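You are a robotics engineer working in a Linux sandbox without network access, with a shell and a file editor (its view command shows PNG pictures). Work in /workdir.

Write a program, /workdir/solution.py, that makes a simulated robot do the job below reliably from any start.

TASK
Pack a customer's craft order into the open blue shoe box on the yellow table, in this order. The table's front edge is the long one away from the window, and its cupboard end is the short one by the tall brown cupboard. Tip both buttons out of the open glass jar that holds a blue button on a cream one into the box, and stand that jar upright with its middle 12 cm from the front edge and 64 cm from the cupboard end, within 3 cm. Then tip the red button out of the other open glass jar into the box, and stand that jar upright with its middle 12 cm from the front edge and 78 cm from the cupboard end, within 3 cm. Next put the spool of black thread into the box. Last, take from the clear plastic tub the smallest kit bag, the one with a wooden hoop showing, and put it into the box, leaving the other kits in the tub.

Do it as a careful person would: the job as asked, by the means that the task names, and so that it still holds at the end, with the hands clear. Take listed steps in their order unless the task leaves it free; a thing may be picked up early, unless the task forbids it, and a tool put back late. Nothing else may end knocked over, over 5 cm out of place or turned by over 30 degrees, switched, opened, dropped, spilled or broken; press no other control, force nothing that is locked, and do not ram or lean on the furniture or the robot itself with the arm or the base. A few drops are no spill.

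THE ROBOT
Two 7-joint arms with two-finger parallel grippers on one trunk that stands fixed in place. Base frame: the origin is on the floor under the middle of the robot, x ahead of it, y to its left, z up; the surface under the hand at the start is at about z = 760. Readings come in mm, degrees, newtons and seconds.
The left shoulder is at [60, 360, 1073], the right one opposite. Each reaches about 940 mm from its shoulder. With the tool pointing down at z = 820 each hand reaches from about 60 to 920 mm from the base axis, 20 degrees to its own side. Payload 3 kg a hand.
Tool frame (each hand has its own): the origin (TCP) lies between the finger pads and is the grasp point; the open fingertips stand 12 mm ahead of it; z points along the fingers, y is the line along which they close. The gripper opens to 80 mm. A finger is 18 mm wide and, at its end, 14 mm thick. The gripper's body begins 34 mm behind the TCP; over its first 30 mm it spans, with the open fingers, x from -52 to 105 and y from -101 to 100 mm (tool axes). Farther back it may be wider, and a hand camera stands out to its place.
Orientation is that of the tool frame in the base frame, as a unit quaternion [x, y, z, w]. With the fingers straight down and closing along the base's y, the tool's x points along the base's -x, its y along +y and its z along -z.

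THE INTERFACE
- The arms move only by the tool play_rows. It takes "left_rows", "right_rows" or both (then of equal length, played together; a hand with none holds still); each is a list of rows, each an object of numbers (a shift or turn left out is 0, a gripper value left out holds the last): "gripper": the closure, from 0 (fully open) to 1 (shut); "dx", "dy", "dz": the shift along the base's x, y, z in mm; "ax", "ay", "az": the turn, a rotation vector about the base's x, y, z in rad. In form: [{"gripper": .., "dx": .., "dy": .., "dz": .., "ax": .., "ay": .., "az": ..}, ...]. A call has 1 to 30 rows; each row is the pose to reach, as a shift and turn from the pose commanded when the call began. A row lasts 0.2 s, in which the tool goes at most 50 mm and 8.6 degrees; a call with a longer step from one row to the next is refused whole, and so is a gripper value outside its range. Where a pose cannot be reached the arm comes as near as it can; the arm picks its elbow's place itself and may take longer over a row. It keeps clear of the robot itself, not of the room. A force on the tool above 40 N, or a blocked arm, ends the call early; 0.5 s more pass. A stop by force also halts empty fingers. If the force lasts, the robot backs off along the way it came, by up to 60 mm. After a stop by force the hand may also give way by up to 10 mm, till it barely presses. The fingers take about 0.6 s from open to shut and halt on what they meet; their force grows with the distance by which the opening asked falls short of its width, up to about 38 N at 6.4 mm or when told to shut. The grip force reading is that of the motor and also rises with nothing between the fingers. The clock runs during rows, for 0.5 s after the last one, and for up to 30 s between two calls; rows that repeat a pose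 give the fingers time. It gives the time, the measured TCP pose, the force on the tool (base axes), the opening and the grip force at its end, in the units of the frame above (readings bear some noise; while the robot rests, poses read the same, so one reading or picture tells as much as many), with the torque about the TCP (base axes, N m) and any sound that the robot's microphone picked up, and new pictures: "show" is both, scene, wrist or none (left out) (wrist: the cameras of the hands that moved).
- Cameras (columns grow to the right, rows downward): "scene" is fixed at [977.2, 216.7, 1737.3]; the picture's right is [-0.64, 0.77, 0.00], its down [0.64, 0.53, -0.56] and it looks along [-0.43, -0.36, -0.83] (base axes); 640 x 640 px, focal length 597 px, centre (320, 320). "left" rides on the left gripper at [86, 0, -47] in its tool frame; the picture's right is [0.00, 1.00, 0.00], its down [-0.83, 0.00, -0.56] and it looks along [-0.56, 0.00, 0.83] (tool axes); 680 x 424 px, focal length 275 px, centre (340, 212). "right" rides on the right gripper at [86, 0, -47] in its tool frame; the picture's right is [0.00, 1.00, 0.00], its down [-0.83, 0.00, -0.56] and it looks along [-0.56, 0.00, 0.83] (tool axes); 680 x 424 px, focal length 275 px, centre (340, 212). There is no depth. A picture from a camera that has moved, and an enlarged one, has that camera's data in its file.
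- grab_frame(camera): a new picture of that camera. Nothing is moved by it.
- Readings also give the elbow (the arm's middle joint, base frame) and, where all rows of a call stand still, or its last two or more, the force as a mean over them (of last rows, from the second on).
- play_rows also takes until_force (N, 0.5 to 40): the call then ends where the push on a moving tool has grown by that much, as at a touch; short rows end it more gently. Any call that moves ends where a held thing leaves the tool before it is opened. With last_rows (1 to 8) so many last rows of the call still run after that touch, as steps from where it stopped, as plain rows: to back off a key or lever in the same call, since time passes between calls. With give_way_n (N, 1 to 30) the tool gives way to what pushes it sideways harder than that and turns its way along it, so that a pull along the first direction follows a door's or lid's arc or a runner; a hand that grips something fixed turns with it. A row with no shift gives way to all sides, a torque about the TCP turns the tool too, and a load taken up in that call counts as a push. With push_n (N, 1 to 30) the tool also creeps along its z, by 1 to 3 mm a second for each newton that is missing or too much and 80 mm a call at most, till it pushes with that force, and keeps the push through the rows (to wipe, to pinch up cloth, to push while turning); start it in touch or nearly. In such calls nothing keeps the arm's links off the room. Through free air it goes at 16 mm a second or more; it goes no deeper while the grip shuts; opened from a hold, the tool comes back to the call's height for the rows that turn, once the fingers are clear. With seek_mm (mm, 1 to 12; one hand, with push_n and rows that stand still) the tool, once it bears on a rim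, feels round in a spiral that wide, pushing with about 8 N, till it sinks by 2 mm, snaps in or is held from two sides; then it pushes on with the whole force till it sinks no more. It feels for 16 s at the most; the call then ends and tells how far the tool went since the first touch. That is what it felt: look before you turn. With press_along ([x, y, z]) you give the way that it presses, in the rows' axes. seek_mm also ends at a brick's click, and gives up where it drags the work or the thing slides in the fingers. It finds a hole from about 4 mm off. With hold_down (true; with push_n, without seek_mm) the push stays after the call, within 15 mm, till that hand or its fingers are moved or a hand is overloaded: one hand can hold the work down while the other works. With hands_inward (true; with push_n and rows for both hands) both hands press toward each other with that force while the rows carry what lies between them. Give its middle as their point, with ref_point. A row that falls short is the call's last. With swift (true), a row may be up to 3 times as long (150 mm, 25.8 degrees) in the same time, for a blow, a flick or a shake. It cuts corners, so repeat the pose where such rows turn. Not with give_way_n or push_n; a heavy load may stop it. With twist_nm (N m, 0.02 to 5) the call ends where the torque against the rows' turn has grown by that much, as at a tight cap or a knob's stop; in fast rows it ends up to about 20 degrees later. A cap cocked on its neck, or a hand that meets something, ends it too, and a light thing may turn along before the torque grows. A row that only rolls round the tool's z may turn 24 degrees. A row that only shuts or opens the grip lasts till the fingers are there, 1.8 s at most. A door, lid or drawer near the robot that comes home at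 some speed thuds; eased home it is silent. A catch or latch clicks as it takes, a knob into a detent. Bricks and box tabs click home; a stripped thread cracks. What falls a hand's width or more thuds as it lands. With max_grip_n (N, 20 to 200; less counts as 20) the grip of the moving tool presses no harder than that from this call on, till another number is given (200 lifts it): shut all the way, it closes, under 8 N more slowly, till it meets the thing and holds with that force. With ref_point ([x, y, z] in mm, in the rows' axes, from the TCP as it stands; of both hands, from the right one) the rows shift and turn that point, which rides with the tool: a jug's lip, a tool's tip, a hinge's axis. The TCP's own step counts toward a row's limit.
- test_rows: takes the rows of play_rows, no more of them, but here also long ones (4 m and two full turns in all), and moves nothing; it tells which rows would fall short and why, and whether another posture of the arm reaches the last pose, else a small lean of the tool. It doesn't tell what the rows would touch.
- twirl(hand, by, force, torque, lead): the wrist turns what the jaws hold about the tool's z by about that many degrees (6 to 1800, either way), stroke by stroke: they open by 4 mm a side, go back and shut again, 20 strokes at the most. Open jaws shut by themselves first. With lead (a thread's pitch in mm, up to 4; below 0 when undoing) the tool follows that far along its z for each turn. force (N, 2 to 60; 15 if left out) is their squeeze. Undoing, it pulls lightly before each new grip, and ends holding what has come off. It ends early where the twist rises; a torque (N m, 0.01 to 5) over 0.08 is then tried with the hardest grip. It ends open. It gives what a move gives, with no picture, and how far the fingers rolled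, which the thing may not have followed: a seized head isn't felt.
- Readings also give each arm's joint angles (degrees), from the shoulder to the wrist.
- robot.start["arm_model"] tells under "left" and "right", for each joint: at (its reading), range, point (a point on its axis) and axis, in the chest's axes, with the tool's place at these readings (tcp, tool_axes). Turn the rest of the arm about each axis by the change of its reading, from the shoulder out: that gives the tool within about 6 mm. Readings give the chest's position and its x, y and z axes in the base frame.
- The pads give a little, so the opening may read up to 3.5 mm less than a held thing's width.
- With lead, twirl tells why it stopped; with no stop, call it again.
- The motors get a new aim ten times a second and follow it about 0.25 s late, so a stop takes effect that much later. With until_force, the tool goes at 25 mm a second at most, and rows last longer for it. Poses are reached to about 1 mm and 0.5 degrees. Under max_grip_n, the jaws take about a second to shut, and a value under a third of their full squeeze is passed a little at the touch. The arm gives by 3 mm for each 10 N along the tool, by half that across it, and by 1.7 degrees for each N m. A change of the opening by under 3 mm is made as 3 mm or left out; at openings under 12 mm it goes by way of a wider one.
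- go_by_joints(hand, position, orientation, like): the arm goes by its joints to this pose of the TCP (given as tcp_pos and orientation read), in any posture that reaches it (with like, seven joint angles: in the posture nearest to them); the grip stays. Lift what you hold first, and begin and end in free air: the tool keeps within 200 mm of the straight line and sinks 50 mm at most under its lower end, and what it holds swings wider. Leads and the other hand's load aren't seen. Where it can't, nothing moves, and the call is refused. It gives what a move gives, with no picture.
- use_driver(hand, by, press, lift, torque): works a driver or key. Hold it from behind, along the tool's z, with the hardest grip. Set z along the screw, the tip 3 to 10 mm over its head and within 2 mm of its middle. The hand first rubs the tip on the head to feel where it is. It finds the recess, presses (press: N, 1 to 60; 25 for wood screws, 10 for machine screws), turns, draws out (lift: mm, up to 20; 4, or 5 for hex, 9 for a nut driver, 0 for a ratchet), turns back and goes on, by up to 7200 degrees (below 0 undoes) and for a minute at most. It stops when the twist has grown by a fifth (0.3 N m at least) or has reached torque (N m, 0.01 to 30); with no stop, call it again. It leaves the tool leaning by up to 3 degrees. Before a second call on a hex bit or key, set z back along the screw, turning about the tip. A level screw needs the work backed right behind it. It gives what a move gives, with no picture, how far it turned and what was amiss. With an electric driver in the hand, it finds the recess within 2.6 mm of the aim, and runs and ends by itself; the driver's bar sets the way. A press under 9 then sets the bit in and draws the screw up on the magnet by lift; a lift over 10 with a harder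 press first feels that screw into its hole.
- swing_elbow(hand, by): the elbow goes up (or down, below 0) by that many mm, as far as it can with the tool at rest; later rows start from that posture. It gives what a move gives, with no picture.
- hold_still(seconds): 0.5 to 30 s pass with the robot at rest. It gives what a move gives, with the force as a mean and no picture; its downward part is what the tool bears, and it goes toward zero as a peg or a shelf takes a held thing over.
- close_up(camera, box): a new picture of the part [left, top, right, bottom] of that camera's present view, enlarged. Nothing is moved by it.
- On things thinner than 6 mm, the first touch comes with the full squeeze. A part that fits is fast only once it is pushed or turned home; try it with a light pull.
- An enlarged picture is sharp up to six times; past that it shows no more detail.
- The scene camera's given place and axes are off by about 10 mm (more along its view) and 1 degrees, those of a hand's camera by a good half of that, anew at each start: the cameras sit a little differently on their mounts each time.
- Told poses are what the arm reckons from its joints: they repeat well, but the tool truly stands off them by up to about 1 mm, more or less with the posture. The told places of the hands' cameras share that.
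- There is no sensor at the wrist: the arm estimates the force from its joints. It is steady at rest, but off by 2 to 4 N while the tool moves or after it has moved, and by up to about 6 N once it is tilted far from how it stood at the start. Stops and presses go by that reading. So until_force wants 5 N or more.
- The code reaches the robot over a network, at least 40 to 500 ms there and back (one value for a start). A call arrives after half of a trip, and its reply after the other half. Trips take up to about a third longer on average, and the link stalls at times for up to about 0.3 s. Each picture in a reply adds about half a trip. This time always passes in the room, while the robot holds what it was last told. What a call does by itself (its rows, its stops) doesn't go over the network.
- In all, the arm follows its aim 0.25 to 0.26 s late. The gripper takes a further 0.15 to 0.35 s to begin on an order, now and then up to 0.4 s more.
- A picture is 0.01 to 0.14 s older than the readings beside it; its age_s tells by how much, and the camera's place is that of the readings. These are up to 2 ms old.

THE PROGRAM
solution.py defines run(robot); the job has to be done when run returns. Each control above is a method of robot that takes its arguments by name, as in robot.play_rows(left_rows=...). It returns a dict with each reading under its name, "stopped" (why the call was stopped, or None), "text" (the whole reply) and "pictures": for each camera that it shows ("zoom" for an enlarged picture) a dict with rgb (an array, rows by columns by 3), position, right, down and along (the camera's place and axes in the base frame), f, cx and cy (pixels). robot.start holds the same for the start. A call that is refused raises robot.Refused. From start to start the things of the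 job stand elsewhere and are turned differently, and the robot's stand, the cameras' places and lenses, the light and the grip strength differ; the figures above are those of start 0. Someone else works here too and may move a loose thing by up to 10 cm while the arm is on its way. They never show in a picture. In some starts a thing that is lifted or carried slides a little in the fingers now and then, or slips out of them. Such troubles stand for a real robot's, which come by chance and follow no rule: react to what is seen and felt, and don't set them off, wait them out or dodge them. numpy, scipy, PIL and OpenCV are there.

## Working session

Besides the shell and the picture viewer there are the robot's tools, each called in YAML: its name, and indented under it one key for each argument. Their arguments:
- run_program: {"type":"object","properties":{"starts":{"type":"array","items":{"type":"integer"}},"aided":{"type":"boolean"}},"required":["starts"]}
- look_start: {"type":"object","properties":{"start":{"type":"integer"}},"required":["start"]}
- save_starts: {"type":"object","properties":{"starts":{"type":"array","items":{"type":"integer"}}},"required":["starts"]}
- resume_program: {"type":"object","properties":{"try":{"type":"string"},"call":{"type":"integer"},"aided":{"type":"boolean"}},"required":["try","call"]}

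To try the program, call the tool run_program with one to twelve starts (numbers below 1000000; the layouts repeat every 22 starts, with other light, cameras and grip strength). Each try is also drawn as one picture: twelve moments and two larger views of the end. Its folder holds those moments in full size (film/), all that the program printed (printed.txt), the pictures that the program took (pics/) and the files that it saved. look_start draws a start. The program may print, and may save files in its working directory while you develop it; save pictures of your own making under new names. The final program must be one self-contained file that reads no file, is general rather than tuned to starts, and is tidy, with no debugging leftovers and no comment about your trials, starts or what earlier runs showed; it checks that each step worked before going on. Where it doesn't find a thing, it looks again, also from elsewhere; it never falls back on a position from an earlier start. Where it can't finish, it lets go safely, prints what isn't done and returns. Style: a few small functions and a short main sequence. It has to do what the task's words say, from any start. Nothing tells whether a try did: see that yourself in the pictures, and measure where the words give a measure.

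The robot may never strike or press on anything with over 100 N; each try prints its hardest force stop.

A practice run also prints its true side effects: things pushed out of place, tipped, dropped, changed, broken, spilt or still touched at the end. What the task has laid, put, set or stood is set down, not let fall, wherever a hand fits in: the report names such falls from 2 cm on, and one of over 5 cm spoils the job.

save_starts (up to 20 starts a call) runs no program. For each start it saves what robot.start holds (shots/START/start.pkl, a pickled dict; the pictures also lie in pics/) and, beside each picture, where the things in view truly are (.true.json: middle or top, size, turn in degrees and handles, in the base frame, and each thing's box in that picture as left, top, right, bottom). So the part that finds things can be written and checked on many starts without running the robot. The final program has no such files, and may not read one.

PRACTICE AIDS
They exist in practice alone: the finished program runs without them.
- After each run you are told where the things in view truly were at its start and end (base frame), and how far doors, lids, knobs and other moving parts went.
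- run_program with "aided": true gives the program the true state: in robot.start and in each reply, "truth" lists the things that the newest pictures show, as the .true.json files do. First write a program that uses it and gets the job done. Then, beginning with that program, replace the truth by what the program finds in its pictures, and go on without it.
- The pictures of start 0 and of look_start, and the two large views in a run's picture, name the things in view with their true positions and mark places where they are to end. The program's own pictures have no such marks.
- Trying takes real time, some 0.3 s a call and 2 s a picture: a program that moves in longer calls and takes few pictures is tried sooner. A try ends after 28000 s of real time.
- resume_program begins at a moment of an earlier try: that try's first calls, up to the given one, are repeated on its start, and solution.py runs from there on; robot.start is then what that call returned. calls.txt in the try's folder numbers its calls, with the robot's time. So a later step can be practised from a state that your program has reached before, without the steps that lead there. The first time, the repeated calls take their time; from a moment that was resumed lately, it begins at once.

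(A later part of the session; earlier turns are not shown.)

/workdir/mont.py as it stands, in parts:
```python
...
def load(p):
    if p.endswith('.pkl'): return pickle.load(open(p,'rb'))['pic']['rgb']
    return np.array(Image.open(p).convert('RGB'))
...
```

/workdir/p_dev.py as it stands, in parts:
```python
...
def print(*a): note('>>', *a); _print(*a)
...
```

run_program:
  starts: [2012,2013,2014,2015,2016,2017,2018,2019,2020,2021]

```text
start 2012: the program ran to its end; ended at 300 s after 133 calls; force stops 0; side effects: none; picture: runs/055_start2012/film.png
truly, at the start (base frame, mm): tall jam jar middle [650.0, 120.0, 804.0], turned -90.0 degrees; shoe box middle [535.0, -229.0, 818.0], turned -84.0 degrees; coat button middle [650.0, 120.0, 771.0], turned -90.0 degrees; coat button middle [650.0, 120.0, 766.0], turned -90.0 degrees; yellow table top [550.0, 320.0, 760.0], turned -90.0 degrees; tall jam jar middle [690.0, 250.0, 804.0], turned -90.0 degrees; coat button middle [690.0, 250.0, 766.0], turned -90.0 degrees; thread spool middle [761.0, 43.0, 781.0], turned -96.0 degrees; stock shoe box top [535.0, -229.0, 764.0], turned -84.0 degrees; dream catcher kit middle [759.0, -414.0, 860.0], turned -90.0 degrees; colouring kit middle [813.0, -384.0, 891.0], turned -91.0 degrees; scratch art kit middle [783.0, -418.0, 867.0], turned -91.0 degrees; lolly stick kit middle [829.0, -420.0, 871.0], turned -89.0 degrees; handwritten price card middle [959.0, -453.0, 1021.0], turned -90.0 degrees; clear plastic tub middle [783.0, -417.0, 809.0], turned -90.0 degrees; navy fabric pack middle [763.0, -168.0, 773.0], turned -85.0 degrees
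truly, at the end (base frame, mm): tall jam jar middle [505.0, 97.0, 804.0], turned -90.0 degrees; shoe box middle [535.0, -229.0, 818.0], turned -84.0 degrees; coat button middle [585.0, -245.0, 766.0], turned -93.0 degrees; coat button middle [618.0, -273.0, 781.0], turned 169.0 degrees; yellow table top [550.0, 320.0, 760.0], turned -90.0 degrees; tall jam jar middle [506.0, 238.0, 804.0], turned -90.0 degrees; coat button middle [613.0, -220.0, 766.0], turned -33.0 degrees; thread spool middle [559.0, -173.0, 785.0], turned -68.0 degrees; stock shoe box top [535.0, -229.0, 764.0], turned -84.0 degrees; dream catcher kit middle [530.0, -269.0, 776.0]; colouring kit middle [813.0, -383.0, 891.0], turned -91.0 degrees; scratch art kit middle [783.0, -418.0, 867.0], turned -91.0 degrees
truly, parts that move: button tin lid turns from 0 (shut) to 110 (open) degrees: -0 at the start, -0 to -0 on the way, -0 at the end
Done: finding the things
Done: emptying and standing the first jar
Done: emptying and standing the second jar
Done: packing the spool
Done: packing the kit

start 2013: the program ran to its end; ended at 310 s after 133 calls; force stops 0; side effects: none; picture: runs/055_start2013/film.png
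truly, at the start (base frame, mm): tall jam jar middle [650.0, 220.0, 804.0], turned -90.0 degrees; shoe box middle [510.0, -88.0, 818.0], turned -113.0 degrees; coat button middle [650.0, 220.0, 771.0], turned -90.0 degrees; yellow table top [550.0, 420.0, 760.0], turned -90.0 degrees; tall jam jar middle [690.0, 350.0, 804.0], turned -90.0 degrees; coat button middle [690.0, 350.0, 766.0], turned -90.0 degrees; thread spool middle [758.0, 154.0, 781.0], turned -95.0 degrees; stock shoe box top [510.0, -88.0, 764.0], turned -113.0 degrees; dream catcher kit middle [759.0, -314.0, 860.0], turned -90.0 degrees; colouring kit middle [813.0, -284.0, 891.0], turned -91.0 degrees; scratch art kit middle [784.0, -318.0, 867.0], turned -91.0 degrees; handwritten price card middle [959.0, -353.0, 1021.0], turned -90.0 degrees
truly, at the end (base frame, mm): tall jam jar middle [506.0, 198.0, 804.0], turned -90.0 degrees; shoe box middle [510.0, -88.0, 818.0], turned -113.0 degrees; coat button middle [627.0, -2.0, 766.0], turned 34.0 degrees; coat button middle [541.0, -119.0, 766.0], turned -118.0 degrees; yellow table top [550.0, 420.0, 760.0], turned -90.0 degrees; tall jam jar middle [508.0, 339.0, 804.0], turned -90.0 degrees; coat button middle [510.0, 53.0, 766.0], turned 9.0 degrees; thread spool middle [558.0, -50.0, 785.0], turned -105.0 degrees; stock shoe box top [510.0, -88.0, 764.0], turned -113.0 degrees; dream catcher kit middle [490.0, -125.0, 776.0]; scratch art kit middle [783.0, -318.0, 867.0], turned -91.0 degrees; colouring kit middle [813.0, -283.0, 891.0], turned -91.0 degrees
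truly, parts that move: left stock cupboard door turns from 0 (shut) to 92 (open) degrees: 0 at the start, 0 to 0 on the way, 0 at the end; button tin lid turns from 0 (shut) to 110 (open) degrees: -0 at the start, -0 to -0 on the way, -0 at the end
Done: finding the things
Done: emptying and standing the first jar
Done: emptying and standing the second jar
Done: packing the spool
Done: packing the kit

start 2014: the program ran to its end; ended at 277 s after 145 calls; force stops 0; side effects: none; picture: runs/055_start2014/film.png
truly, at the start (base frame, mm): tall jam jar middle [650.0, 120.0, 804.0], turned -90.0 degrees; shoe box middle [530.0, -158.0, 818.0], turned 92.0 degrees; coat button middle [650.0, 120.0, 771.0], turned -90.0 degrees; yellow table top [550.0, 320.0, 760.0], turned -90.0 degrees; tall jam jar middle [690.0, 250.0, 804.0], turned -90.0 degrees; coat button middle [690.0, 250.0, 766.0], turned -90.0 degrees; thread spool middle [717.0, 49.0, 781.0], turned 163.0 degrees; stock shoe box top [530.0, -158.0, 764.0], turned 92.0 degrees; dream catcher kit middle [759.0, -414.0, 860.0], turned -90.0 degrees; colouring kit middle [813.0, -384.0, 891.0], turned -91.0 degrees; scratch art kit middle [783.0, -418.0, 867.0], turned -91.0 degrees
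truly, at the end (base frame, mm): tall jam jar middle [505.0, 98.0, 804.0], turned -90.0 degrees; shoe box middle [530.0, -158.0, 818.0], turned 92.0 degrees; coat button middle [444.0, -72.0, 777.0], turned -89.0 degrees; coat button middle [573.0, -87.0, 766.0], turned 108.0 degrees; yellow table top [550.0, 320.0, 760.0], turned -90.0 degrees; tall jam jar middle [505.0, 237.0, 804.0], turned -90.0 degrees; coat button middle [602.0, -229.0, 766.0], turned -88.0 degrees; thread spool middle [553.0, -101.0, 788.0], turned -47.0 degrees; stock shoe box top [530.0, -158.0, 764.0], turned 92.0 degrees; dream catcher kit middle [529.0, -196.0, 784.0]; colouring kit middle [813.0, -383.0, 891.0], turned -91.0 degrees; scratch art kit middle [783.0, -418.0, 867.0], turned -91.0 degrees
truly, parts that move: button tin lid turns from 0 (shut) to 110 (open) degrees: -0 at the start, -0 to -0 on the way, -0 at the end
Done: finding the things
Done: emptying and standing the first jar
Done: emptying and standing the second jar
Mishap: the spool is not where it was
Done: packing the spool
Done: packing the kit

start 2015: the program ran to its end; ended at 273 s after 133 calls; force stops 0; side effects: none; picture: runs/055_start2015/film.png
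truly, at the start (base frame, mm): tall jam jar middle [650.0, 170.0, 804.0], turned -90.0 degrees; shoe box middle [530.0, -130.0, 818.0], turned -90.0 degrees; coat button middle [650.0, 170.0, 771.0], turned -90.0 degrees; yellow table top [550.0, 370.0, 760.0], turned -90.0 degrees; tall jam jar middle [690.0, 300.0, 804.0], turned -90.0 degrees; coat button middle [690.0, 300.0, 766.0], turned -90.0 degrees; thread spool middle [773.0, 79.0, 781.0], turned -102.0 degrees; stock shoe box top [530.0, -130.0, 764.0], turned -90.0 degrees; dream catcher kit middle [759.0, -364.0, 860.0], turned -90.0 degrees
truly, at the end (base frame, mm): tall jam jar middle [505.0, 147.0, 804.0], turned -90.0 degrees; shoe box middle [530.0, -130.0, 818.0], turned -90.0 degrees; coat button middle [571.0, -144.0, 766.0], turned -32.0 degrees; coat button middle [605.0, -39.0, 766.0], turned -86.0 degrees; yellow table top [550.0, 370.0, 760.0], turned -90.0 degrees; tall jam jar middle [505.0, 287.0, 804.0], turned -90.0 degrees; coat button middle [604.0, -209.0, 766.0], turned 121.0 degrees; thread spool middle [562.0, -73.0, 785.0], turned -79.0 degrees; stock shoe box top [530.0, -130.0, 764.0], turned -90.0 degrees; dream catcher kit middle [545.0, -168.0, 783.0]; scratch art kit middle [784.0, -368.0, 867.0], turned -91.0 degrees; colouring kit middle [813.0, -333.0, 891.0], turned -91.0 degrees
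truly, parts that move: kitchen scale tare button slides from 0 (shut) to 2 (open) mm: -0 at the start, -0 to -0 on the way, -0 at the end; button tin lid turns from 0 (shut) to 110 (open) degrees: -0 at the start, -0 to -0 on the way, -0 at the end
Done: finding the things
Done: emptying and standing the first jar
Done: emptying and standing the second jar
Done: packing the spool
Done: packing the kit

start 2016: the program ran to its end; ended at 289 s after 132 calls; force stops 0; side effects: none; picture: runs/055_start2016/film.png
truly, at the start (base frame, mm): tall jam jar middle [650.0, 220.0, 804.0], turned -90.0 degrees; shoe box middle [530.0, -80.0, 818.0], turned -90.0 degrees; coat button middle [650.0, 220.0, 771.0], turned -90.0 degrees; yellow table top [550.0, 420.0, 760.0], turned -90.0 degrees; tall jam jar middle [690.0, 350.0, 804.0], turned -90.0 degrees; coat button middle [690.0, 350.0, 766.0], turned -90.0 degrees; thread spool middle [711.0, 78.0, 781.0], turned -134.0 degrees; stock shoe box top [530.0, -80.0, 764.0], turned -90.0 degrees; dream catcher kit middle [759.0, -314.0, 860.0], turned -90.0 degrees; colouring kit middle [813.0, -284.0, 891.0], turned -91.0 degrees
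truly, at the end (base frame, mm): tall jam jar middle [506.0, 196.0, 804.0], turned -90.0 degrees; shoe box middle [530.0, -80.0, 818.0], turned -90.0 degrees; coat button middle [559.0, -74.0, 766.0], turned 165.0 degrees; coat button middle [590.0, -115.0, 766.0], turned -1.0 degrees; yellow table top [550.0, 420.0, 760.0], turned -90.0 degrees; tall jam jar middle [505.0, 336.0, 804.0], turned -90.0 degrees; coat button middle [606.0, -28.0, 766.0], turned 165.0 degrees; thread spool middle [560.0, -22.0, 785.0], turned -108.0 degrees; stock shoe box top [530.0, -80.0, 764.0], turned -90.0 degrees; dream catcher kit middle [542.0, -115.0, 784.0]; scratch art kit middle [783.0, -318.0, 867.0], turned -91.0 degrees; colouring kit middle [813.0, -283.0, 891.0], turned -91.0 degrees
truly, parts that move: left stock cupboard door turns from 0 (shut) to 92 (open) degrees: 0 at the start, 0 to 0 on the way, 0 at the end
Done: finding the things
Done: emptying and standing the first jar
Done: emptying and standing the second jar
Done: packing the spool
Done: packing the kit

start 2017: the program ran to its end; ended at 269 s after 132 calls; force stops 0; side effects: none; picture: runs/055_start2017/film.png
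truly, at the start (base frame, mm): tall jam jar middle [650.0, 220.0, 804.0], turned -90.0 degrees; shoe box middle [530.0, -80.0, 818.0], turned -90.0 degrees; coat button middle [650.0, 220.0, 771.0], turned -90.0 degrees; coat button middle [650.0, 220.0, 766.0], turned -90.0 degrees; yellow table top [550.0, 420.0, 760.0], turned -90.0 degrees; tall jam jar middle [690.0, 350.0, 804.0], turned -90.0 degrees; coat button middle [690.0, 350.0, 766.0], turned -90.0 degrees; thread spool middle [766.0, 118.0, 781.0], turned -132.0 degrees; stock shoe box top [530.0, -80.0, 764.0], turned -90.0 degrees; dream catcher kit middle [759.0, -314.0, 860.0], turned -90.0 degrees; colouring kit middle [813.0, -284.0, 891.0], turned -91.0 degrees; scratch art kit middle [784.0, -318.0, 867.0], turned -91.0 degrees; handwritten price card middle [959.0, -353.0, 1021.0], turned -90.0 degrees; lolly stick kit middle [829.0, -320.0, 871.0], turned -89.0 degrees; navy fabric pack middle [763.0, -68.0, 773.0], turned -85.0 degrees; clear plastic tub middle [783.0, -317.0, 809.0], turned -90.0 degrees
truly, at the end (base frame, mm): tall jam jar middle [505.0, 199.0, 804.0], turned -90.0 degrees; shoe box middle [530.0, -80.0, 818.0], turned -90.0 degrees; coat button middle [524.0, -63.0, 766.0], turned 66.0 degrees; coat button middle [583.0, -119.0, 766.0], turned -6.0 degrees; yellow table top [550.0, 420.0, 760.0], turned -90.0 degrees; tall jam jar middle [506.0, 338.0, 804.0], turned -90.0 degrees; coat button middle [496.0, -134.0, 766.0], turned -5.0 degrees; thread spool middle [559.0, -19.0, 785.0], turned -124.0 degrees; stock shoe box top [530.0, -80.0, 764.0], turned -90.0 degrees; dream catcher kit middle [525.0, -111.0, 784.0]; scratch art kit middle [783.0, -318.0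, 867.0], turned -91.0 degrees; colouring kit middle [813.0, -283.0, 891.0], turned -91.0 degrees
truly, parts that move: left stock cupboard door turns from 0 (shut) to 92 (open) degrees: 0 at the start, 0 to 0 on the way, 0 at the end; kitchen scale tare button slides from 0 (shut) to 2 (open) mm: -0 at the start, -0 to -0 on the way, -0 at the end; button tin lid turns from 0 (shut) to 110 (open) degrees: -0 at the start, -0 to -0 on the way, -0 at the end
Done: finding the things
Done: emptying and standing the first jar
Done: emptying and standing the second jar
Done: packing the spool
Done: packing the kit

start 2018: the program ran to its end; ended at 279 s after 133 calls; force stops 0; side effects: none; picture: runs/055_start2018/film.png
truly, at the start (base frame, mm): tall jam jar middle [650.0, 170.0, 804.0], turned -90.0 degrees; shoe box middle [530.0, -130.0, 818.0], turned -90.0 degrees; coat button middle [650.0, 170.0, 771.0], turned -90.0 degrees; yellow table top [550.0, 370.0, 760.0], turned -90.0 degrees; tall jam jar middle [690.0, 300.0, 804.0], turned -90.0 degrees; coat button middle [690.0, 300.0, 766.0], turned -90.0 degrees; thread spool middle [703.0, 10.0, 781.0], turned 47.0 degrees; stock shoe box top [530.0, -130.0, 764.0], turned -90.0 degrees; dream catcher kit middle [759.0, -364.0, 860.0], turned -90.0 degrees
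truly, at the end (base frame, mm): tall jam jar middle [505.0, 149.0, 804.0], turned -90.0 degrees; shoe box middle [530.0, -130.0, 818.0], turned -90.0 degrees; coat button middle [583.0, -177.0, 766.0], turned -98.0 degrees; coat button middle [594.0, -208.0, 766.0], turned 24.0 degrees; yellow table top [550.0, 370.0, 760.0], turned -90.0 degrees; tall jam jar middle [507.0, 286.0, 804.0], turned -90.0 degrees; coat button middle [539.0, -118.0, 766.0], turned -71.0 degrees; thread spool middle [559.0, -74.0, 785.0], turned -170.0 degrees; stock shoe box top [530.0, -130.0, 764.0], turned -90.0 degrees; dream catcher kit middle [524.0, -168.0, 782.0]; scratch art kit middle [784.0, -368.0, 867.0], turned -91.0 degrees; colouring kit middle [813.0, -333.0, 891.0], turned -91.0 degrees
Done: finding the things
Done: emptying and standing the first jar
Done: emptying and standing the second jar
Done: packing the spool
Done: packing the kit

start 2019: the program ran to its end; ended at 282 s after 145 calls; force stops 0; side effects: none; picture: runs/055_start2019/film.png
truly, at the start (base frame, mm): tall jam jar middle [650.0, 220.0, 804.0], turned -90.0 degrees; shoe box middle [530.0, -80.0, 818.0], turned -90.0 degrees; coat button middle [650.0, 220.0, 771.0], turned -90.0 degrees; yellow table top [550.0, 420.0, 760.0], turned -90.0 degrees; tall jam jar middle [690.0, 350.0, 804.0], turned -90.0 degrees; coat button middle [690.0, 350.0, 766.0], turned -90.0 degrees; thread spool middle [699.0, 51.0, 781.0], turned -148.0 degrees; stock shoe box top [530.0, -80.0, 764.0], turned -90.0 degrees; dream catcher kit middle [759.0, -314.0, 860.0], turned -90.0 degrees
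truly, at the end (base frame, mm): tall jam jar middle [505.0, 198.0, 804.0], turned -85.0 degrees; shoe box middle [530.0, -80.0, 818.0], turned -90.0 degrees; coat button middle [615.0, -52.0, 778.0], turned 105.0 degrees; coat button middle [584.0, -125.0, 766.0], turned -26.0 degrees; tall jam jar middle [506.0, 338.0, 804.0], turned -90.0 degrees; coat button middle [553.0, -100.0, 766.0], turned 54.0 degrees; thread spool middle [560.0, -23.0, 785.0], turned -107.0 degrees; stock shoe box top [530.0, -80.0, 764.0], turned -90.0 degrees; dream catcher kit middle [528.0, -119.0, 776.0]; scratch art kit middle [783.0, -318.0, 867.0], turned -91.0 degrees; colouring kit middle [813.0, -283.0, 891.0], turned -91.0 degrees
truly, parts that move: left stock cupboard door turns from 0 (shut) to 92 (open) degrees: 0 at the start, 0 to 0 on the way, 0 at the end
Done: finding the things
Done: emptying and standing the first jar
Done: emptying and standing the second jar
Mishap: the spool is not where it was
Done: packing the spool
Done: packing the kit

start 2020: the program ran to its end; ended at 257 s after 132 calls; force stops 0; side effects: none; picture: runs/055_start2020/film.png
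truly, at the start (base frame, mm): tall jam jar middle [700.0, 220.0, 804.0], turned -90.0 degrees; shoe box middle [580.0, -80.0, 818.0], turned -90.0 degrees; coat button middle [700.0, 220.0, 771.0], turned -90.0 degrees; yellow table top [600.0, 420.0, 760.0], turned -90.0 degrees; tall jam jar middle [740.0, 350.0, 804.0], turned -90.0 degrees; coat button middle [740.0, 350.0, 766.0], turned -90.0 degrees; thread spool middle [741.0, 51.0, 781.0], turned -22.0 degrees; stock shoe box top [580.0, -80.0, 764.0], turned -90.0 degrees; dream catcher kit middle [809.0, -314.0, 860.0], turned -90.0 degrees
truly, at the end (base frame, mm): tall jam jar middle [555.0, 198.0, 804.0], turned -90.0 degrees; shoe box middle [580.0, -80.0, 818.0], turned -90.0 degrees; coat button middle [599.0, -94.0, 766.0], turned -21.0 degrees; coat button middle [625.0, -126.0, 766.0], turned -64.0 degrees; yellow table top [600.0, 420.0, 760.0], turned -90.0 degrees; tall jam jar middle [556.0, 338.0, 804.0], turned -90.0 degrees; coat button middle [657.0, -134.0, 766.0], turned 72.0 degrees; thread spool middle [605.0, -25.0, 785.0], turned 154.0 degrees; stock shoe box top [580.0, -80.0, 764.0], turned -90.0 degrees; dream catcher kit middle [589.0, -126.0, 781.0]
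truly, parts that move: kitchen scale tare button slides from 0 (shut) to 2 (open) mm: -0 at the start, -0 to -0 on the way, -0 at the end
Done: finding the things
Done: emptying and standing the first jar
Done: emptying and standing the second jar
Done: packing the spool
Done: packing the kit

start 2021: the program ran to its end; ended at 282 s after 132 calls; force stops 0; side effects: none; picture: runs/055_start2021/film.png
truly, at the start (base frame, mm): tall jam jar middle [650.0, 170.0, 804.0], turned -90.0 degrees; shoe box middle [530.0, -130.0, 818.0], turned -90.0 degrees; coat button middle [650.0, 170.0, 771.0], turned -90.0 degrees; yellow table top [550.0, 370.0, 760.0], turned -90.0 degrees; tall jam jar middle [690.0, 300.0, 804.0], turned -90.0 degrees; coat button middle [690.0, 300.0, 766.0], turned -90.0 degrees; thread spool middle [787.0, -8.0, 781.0], turned -101.0 degrees; stock shoe box top [530.0, -130.0, 764.0], turned -90.0 degrees; dream catcher kit middle [759.0, -364.0, 860.0], turned -90.0 degrees
truly, at the end (base frame, mm): tall jam jar middle [507.0, 148.0, 804.0], turned -90.0 degrees; shoe box middle [530.0, -130.0, 818.0], turned -90.0 degrees; coat button middle [586.0, -144.0, 766.0], turned -39.0 degrees; coat button middle [567.0, -182.0, 766.0], turned -49.0 degrees; yellow table top [550.0, 370.0, 760.0], turned -90.0 degrees; tall jam jar middle [506.0, 288.0, 804.0], turned -90.0 degrees; coat button middle [557.0, -149.0, 766.0], turned -64.0 degrees; thread spool middle [553.0, -72.0, 785.0], turned -132.0 degrees; stock shoe box top [530.0, -130.0, 764.0], turned -90.0 degrees; dream catcher kit middle [525.0, -164.0, 783.0]; scratch art kit middle [783.0, -368.0, 867.0], turned -91.0 degrees; colouring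 kit middle [813.0, -333.0, 891.0], turned -91.0 degrees
Done: finding the things
Done: emptying and standing the first jar
Done: emptying and standing the second jar
Done: packing the spool
Done: packing the kit
```

```bash
cd /workdir && ls runs/055_start2013 runs/055_start2013/film && python3 - <<'E'
import json,glob
f=sorted(glob.glob('shots/*/pics/*scene.true.json'))[0]
d=json.load(open(f))
d=d if isinstance(d,list) else d.get('things',d)
for t in d:
    s=json.dumps(t)
    if any(k in s for k in ('shoe box','table','spool','dream','button')): print(s[:300])
E
```

```text
runs/055_start2013:
calls.txt
film
film.png
pics
printed.txt
solution.py

runs/055_start2013/film:
00_0s.png
01_19s.png
02_67s.png
03_81s.png
04_99s.png
05_118s.png
06_140s.png
07_167s.png
08_197s.png
09_221s.png
10_269s.png
11_310s.png
{"name": "shoe box", "centre": [542.0, -140.0, 818.0], "size": [311.0, 191.0, 116.0], "yaw": 83.0, "tilt": 0, "foot_top_z": [760.0, 876.0], "box": [219, 248, 419, 446]}
{"name": "coat button", "centre": [650.0, 120.0, 771.0], "size": [28.0, 28.0, 5.0], "yaw": -90.0, "tilt": 0, "foot_top_z": [769.0, 774.0], "box": [388, 475, 404, 492]}
{"name": "yellow table", "top": [550.0, 320.0, 760.0], "size": [1560.0, 280.0], "yaw": -90.0}
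{"name": "coat button", "centre": [690.0, 250.0, 766.0], "size": [28.0, 28.0, 5.0], "yaw": -90.0, "tilt": 0, "foot_top_z": [764.0, 769.0], "box": [440, 546, 458, 565]}
{"name": "thread spool", "centre": [771.0, 38.0, 781.0], "size": [28.0, 28.0, 43.0], "yaw": -11.0, "tilt": 0, "foot_top_z": [760.0, 803.0], "box": [303, 494, 321, 519]}
{"name": "stock shoe box", "top": [542.0, -140.0, 764.0], "size": [304.0, 184.0], "yaw": 83.0}
{"name": "dream catcher kit", "centre": [759.0, -414.0, 860.0], "size": [162.0, 24.0, 193.0], "yaw": -90.0, "tilt": 8, "foot_top_z": [763.0, 957.0], "box": [74, 284, 164, 371]}
```

View /workdir/runs/055_start2013/film.png

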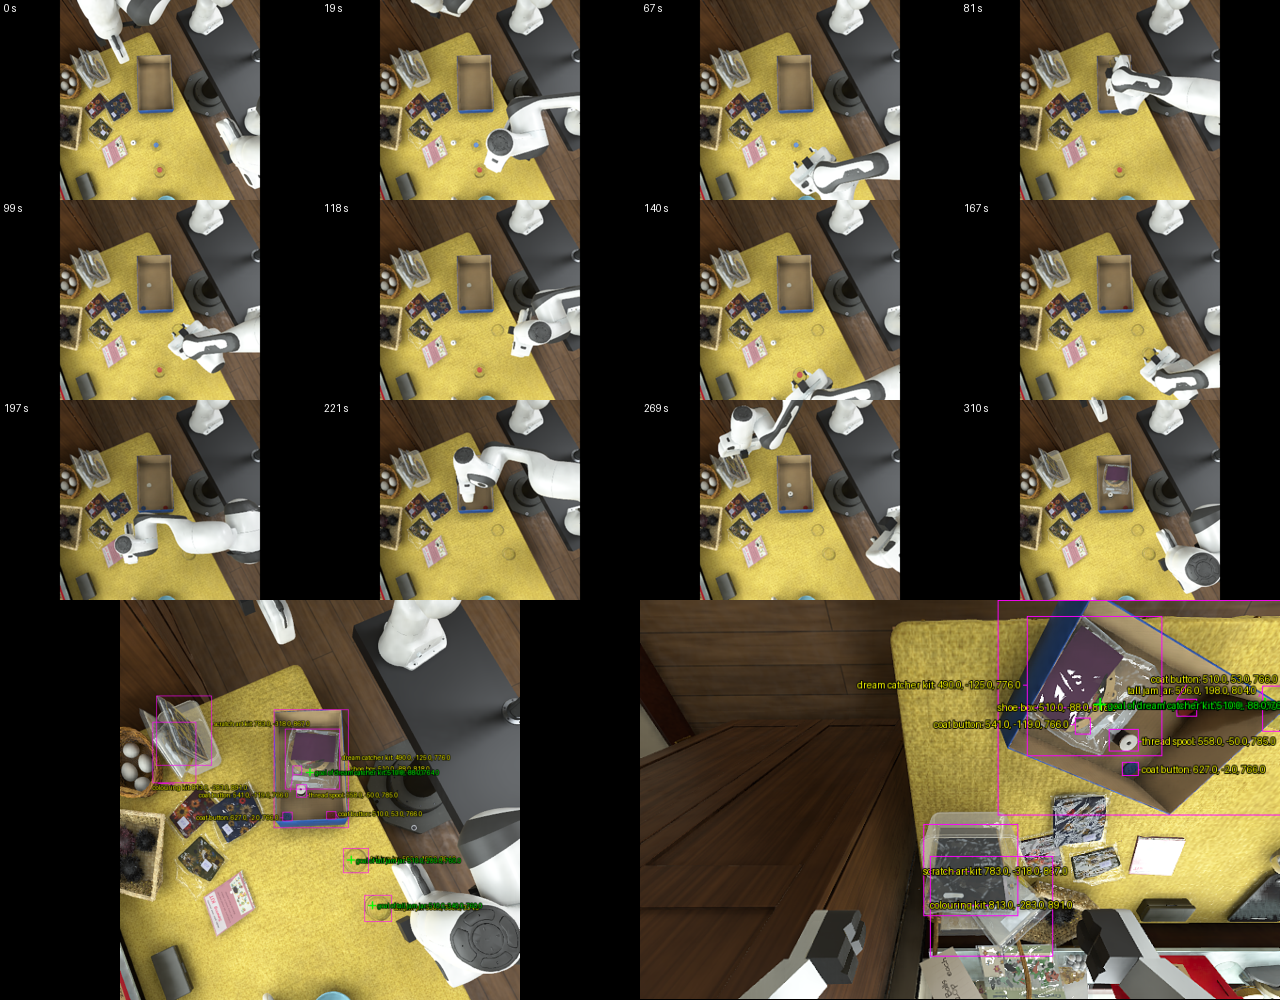

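View /workdir/runs/055_start2014/film.png

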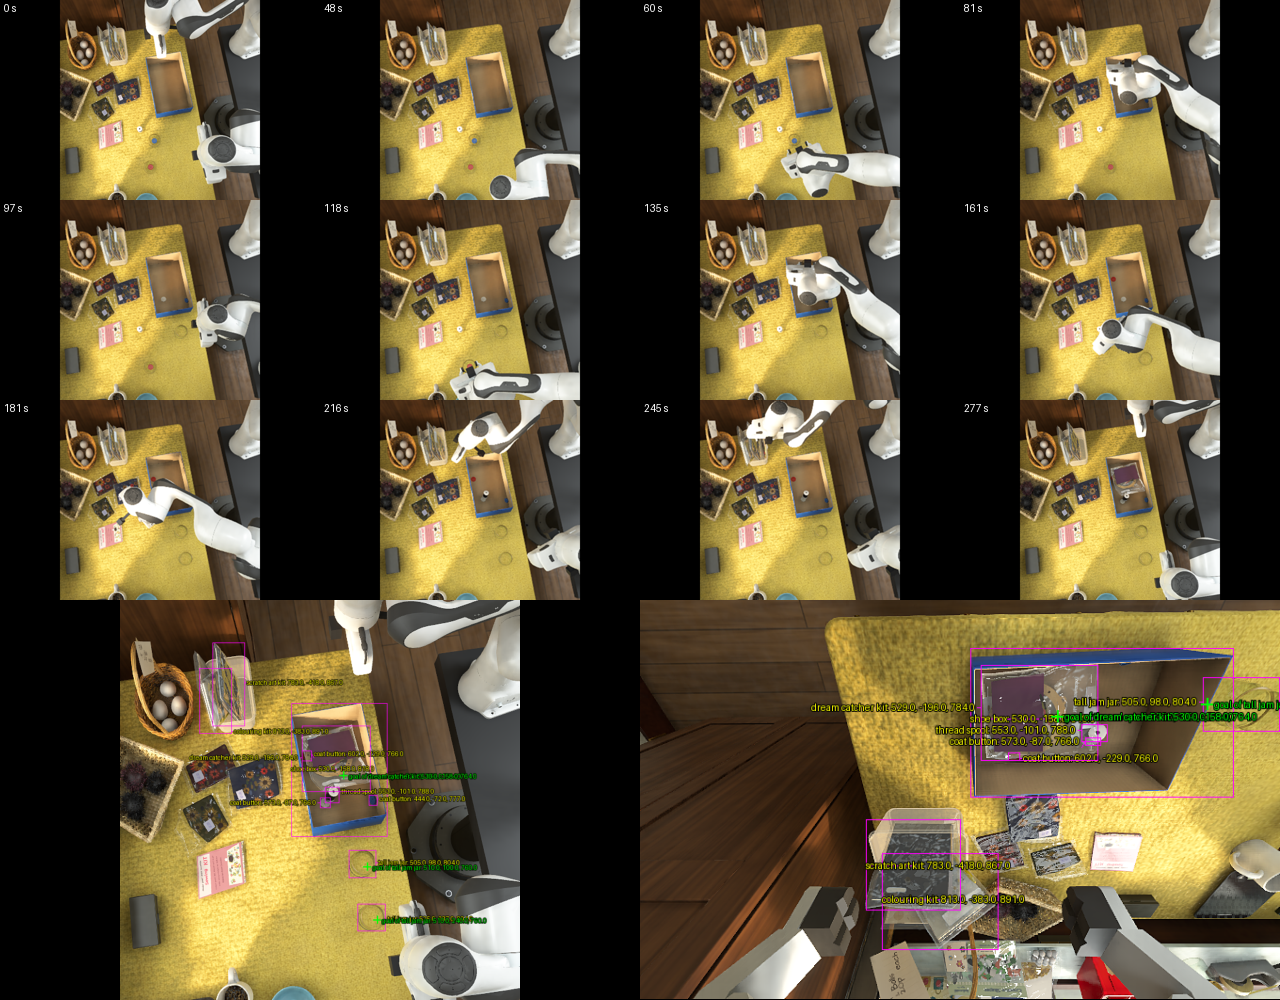

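```bash
cd /workdir && python3 - <<'E'
import numpy as np
# start: table top, box(x,y,yaw), jars, buttons, spool, kit
R={
2012:((550,320),(535,-229,-84),[(505,97),(506,238)],[(585,-245,766),(618,-273,781),(613,-220,766)],(559,-173,785),(530,-269,776)),
2013:((550,420),(510,-88,-113),[(506,198),(508,339)],[(627,-2,766),(541,-119,766),(510,53,766)],(558,-50,785),(490,-125,776)),
2014:((550,320),(530,-158,92),[(505,98),(505,237)],[(444,-72,777),(573,-87,766),(602,-229,766)],(553,-101,788),(529,-196,784)),
2015:((550,370),(530,-130,-90),[(505,147),(505,287)],[(571,-144,766),(605,-39,766),(604,-209,766)],(562,-73,785),(545,-168,783)),
2016:((550,420),(530,-80,-90),[(506,196),(505,336)],[(559,-74,766),(590,-115,766),(606,-28,766)],(560,-22,785),(542,-115,784)),
2017:((550,420),(530,-80,-90),[(505,199),(506,338)],[(524,-63,766),(583,-119,766),(496,-134,766)],(559,-19,785),(525,-111,784)),
2018:((550,370),(530,-130,-90),[(505,149),(507,286)],[(583,-177,766),(594,-208,766),(539,-118,766)],(559,-74,785),(524,-168,782)),
2019:((550,420),(530,-80,-90),[(505,198),(506,338)],[(615,-52,778),(584,-125,766),(553,-100,766)],(560,-23,785),(528,-119,776)),
2020:((600,420),(580,-80,-90),[(555,198),(556,338)],[(599,-94,766),(625,-126,766),(657,-134,766)],(605,-25,785),(589,-126,781)),
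2021:((550,370),(530,-130,-90),[(507,148),(506,288)],[(586,-144,766),(567,-182,766),(557,-149,766)],(553,-72,785),(525,-164,783)),
}
for s,(t,b,j,bt,sp,k) in R.items():
    goals=[(t[0]-40,t[1]-220),(t[0]-40,t[1]-80)]
    e=[round(float(np.hypot(*(np.array(a)-g)))) for a,g in zip(j,goals)]
    a=np.radians(b[2]);u=np.array([np.cos(a),np.sin(a)]);v=np.array([-u[1],u[0]])
    def m(p):
        d=np.array(p[:2])-b[:2]; return round(float(min(152-abs(d@u),92-abs(d@v))))
    print(s,'jar err',e,'inside by: buttons',[m(p) for p in bt],'spool',m(sp),'kit',m(k))
from PIL import Image
W=Image.new('RGB',(1600,800))
import glob
for i,s in enumerate(R):
    im=Image.open(sorted(glob.glob(f'runs/055_start{s}/film/11_*'))[0]).convert('RGB')
    w,h=im.size
    W.paste(im.crop((0,int(h*.08),int(w*.72),int(h*.98))).resize((320,400)),(320*(i%5),400*(i//5)))
W.save('ends_055.png')
E
cmp solution.py final_v2.py && echo same
```

```text
2012 jar err [6, 4] inside by: buttons [44, 14, 13] spool 62 kit 83
2013 jar err [4, 2] inside by: buttons [18, 51, 22] spool 63 kit 88
2014 jar err [5, 6] inside by: buttons [9, 47, 23] spool 67 kit 90
2015 jar err [6, 6] inside by: buttons [51, 17, 18] spool 60 kit 77
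2016 jar err [6, 6] inside by: buttons [63, 32, 16] spool 62 kit 80
2017 jar err [5, 4] inside by: buttons [86, 39, 58] spool 63 kit 87
2018 jar err [5, 5] inside by: buttons [39, 28, 83] spool 63 kit 86
2019 jar err [5, 4] inside by: buttons [7, 38, 69] spool 62 kit 90
2020 jar err [5, 4] inside by: buttons [73, 47, 15] spool 67 kit 83
2021 jar err [4, 4] inside by: buttons [36, 55, 65] spool 69 kit 87
same
```

View /workdir/ends_055.png

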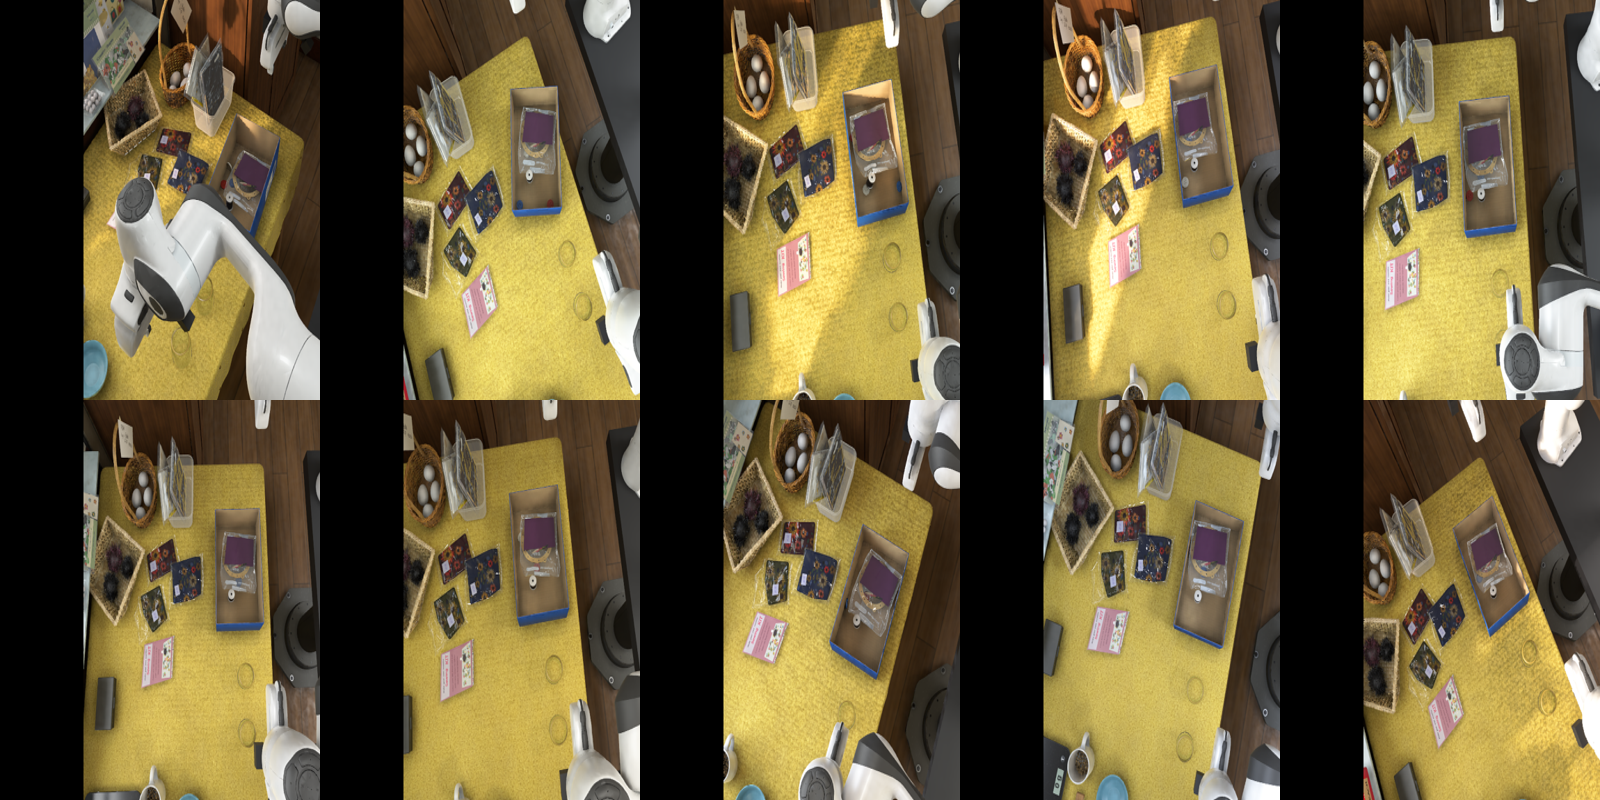

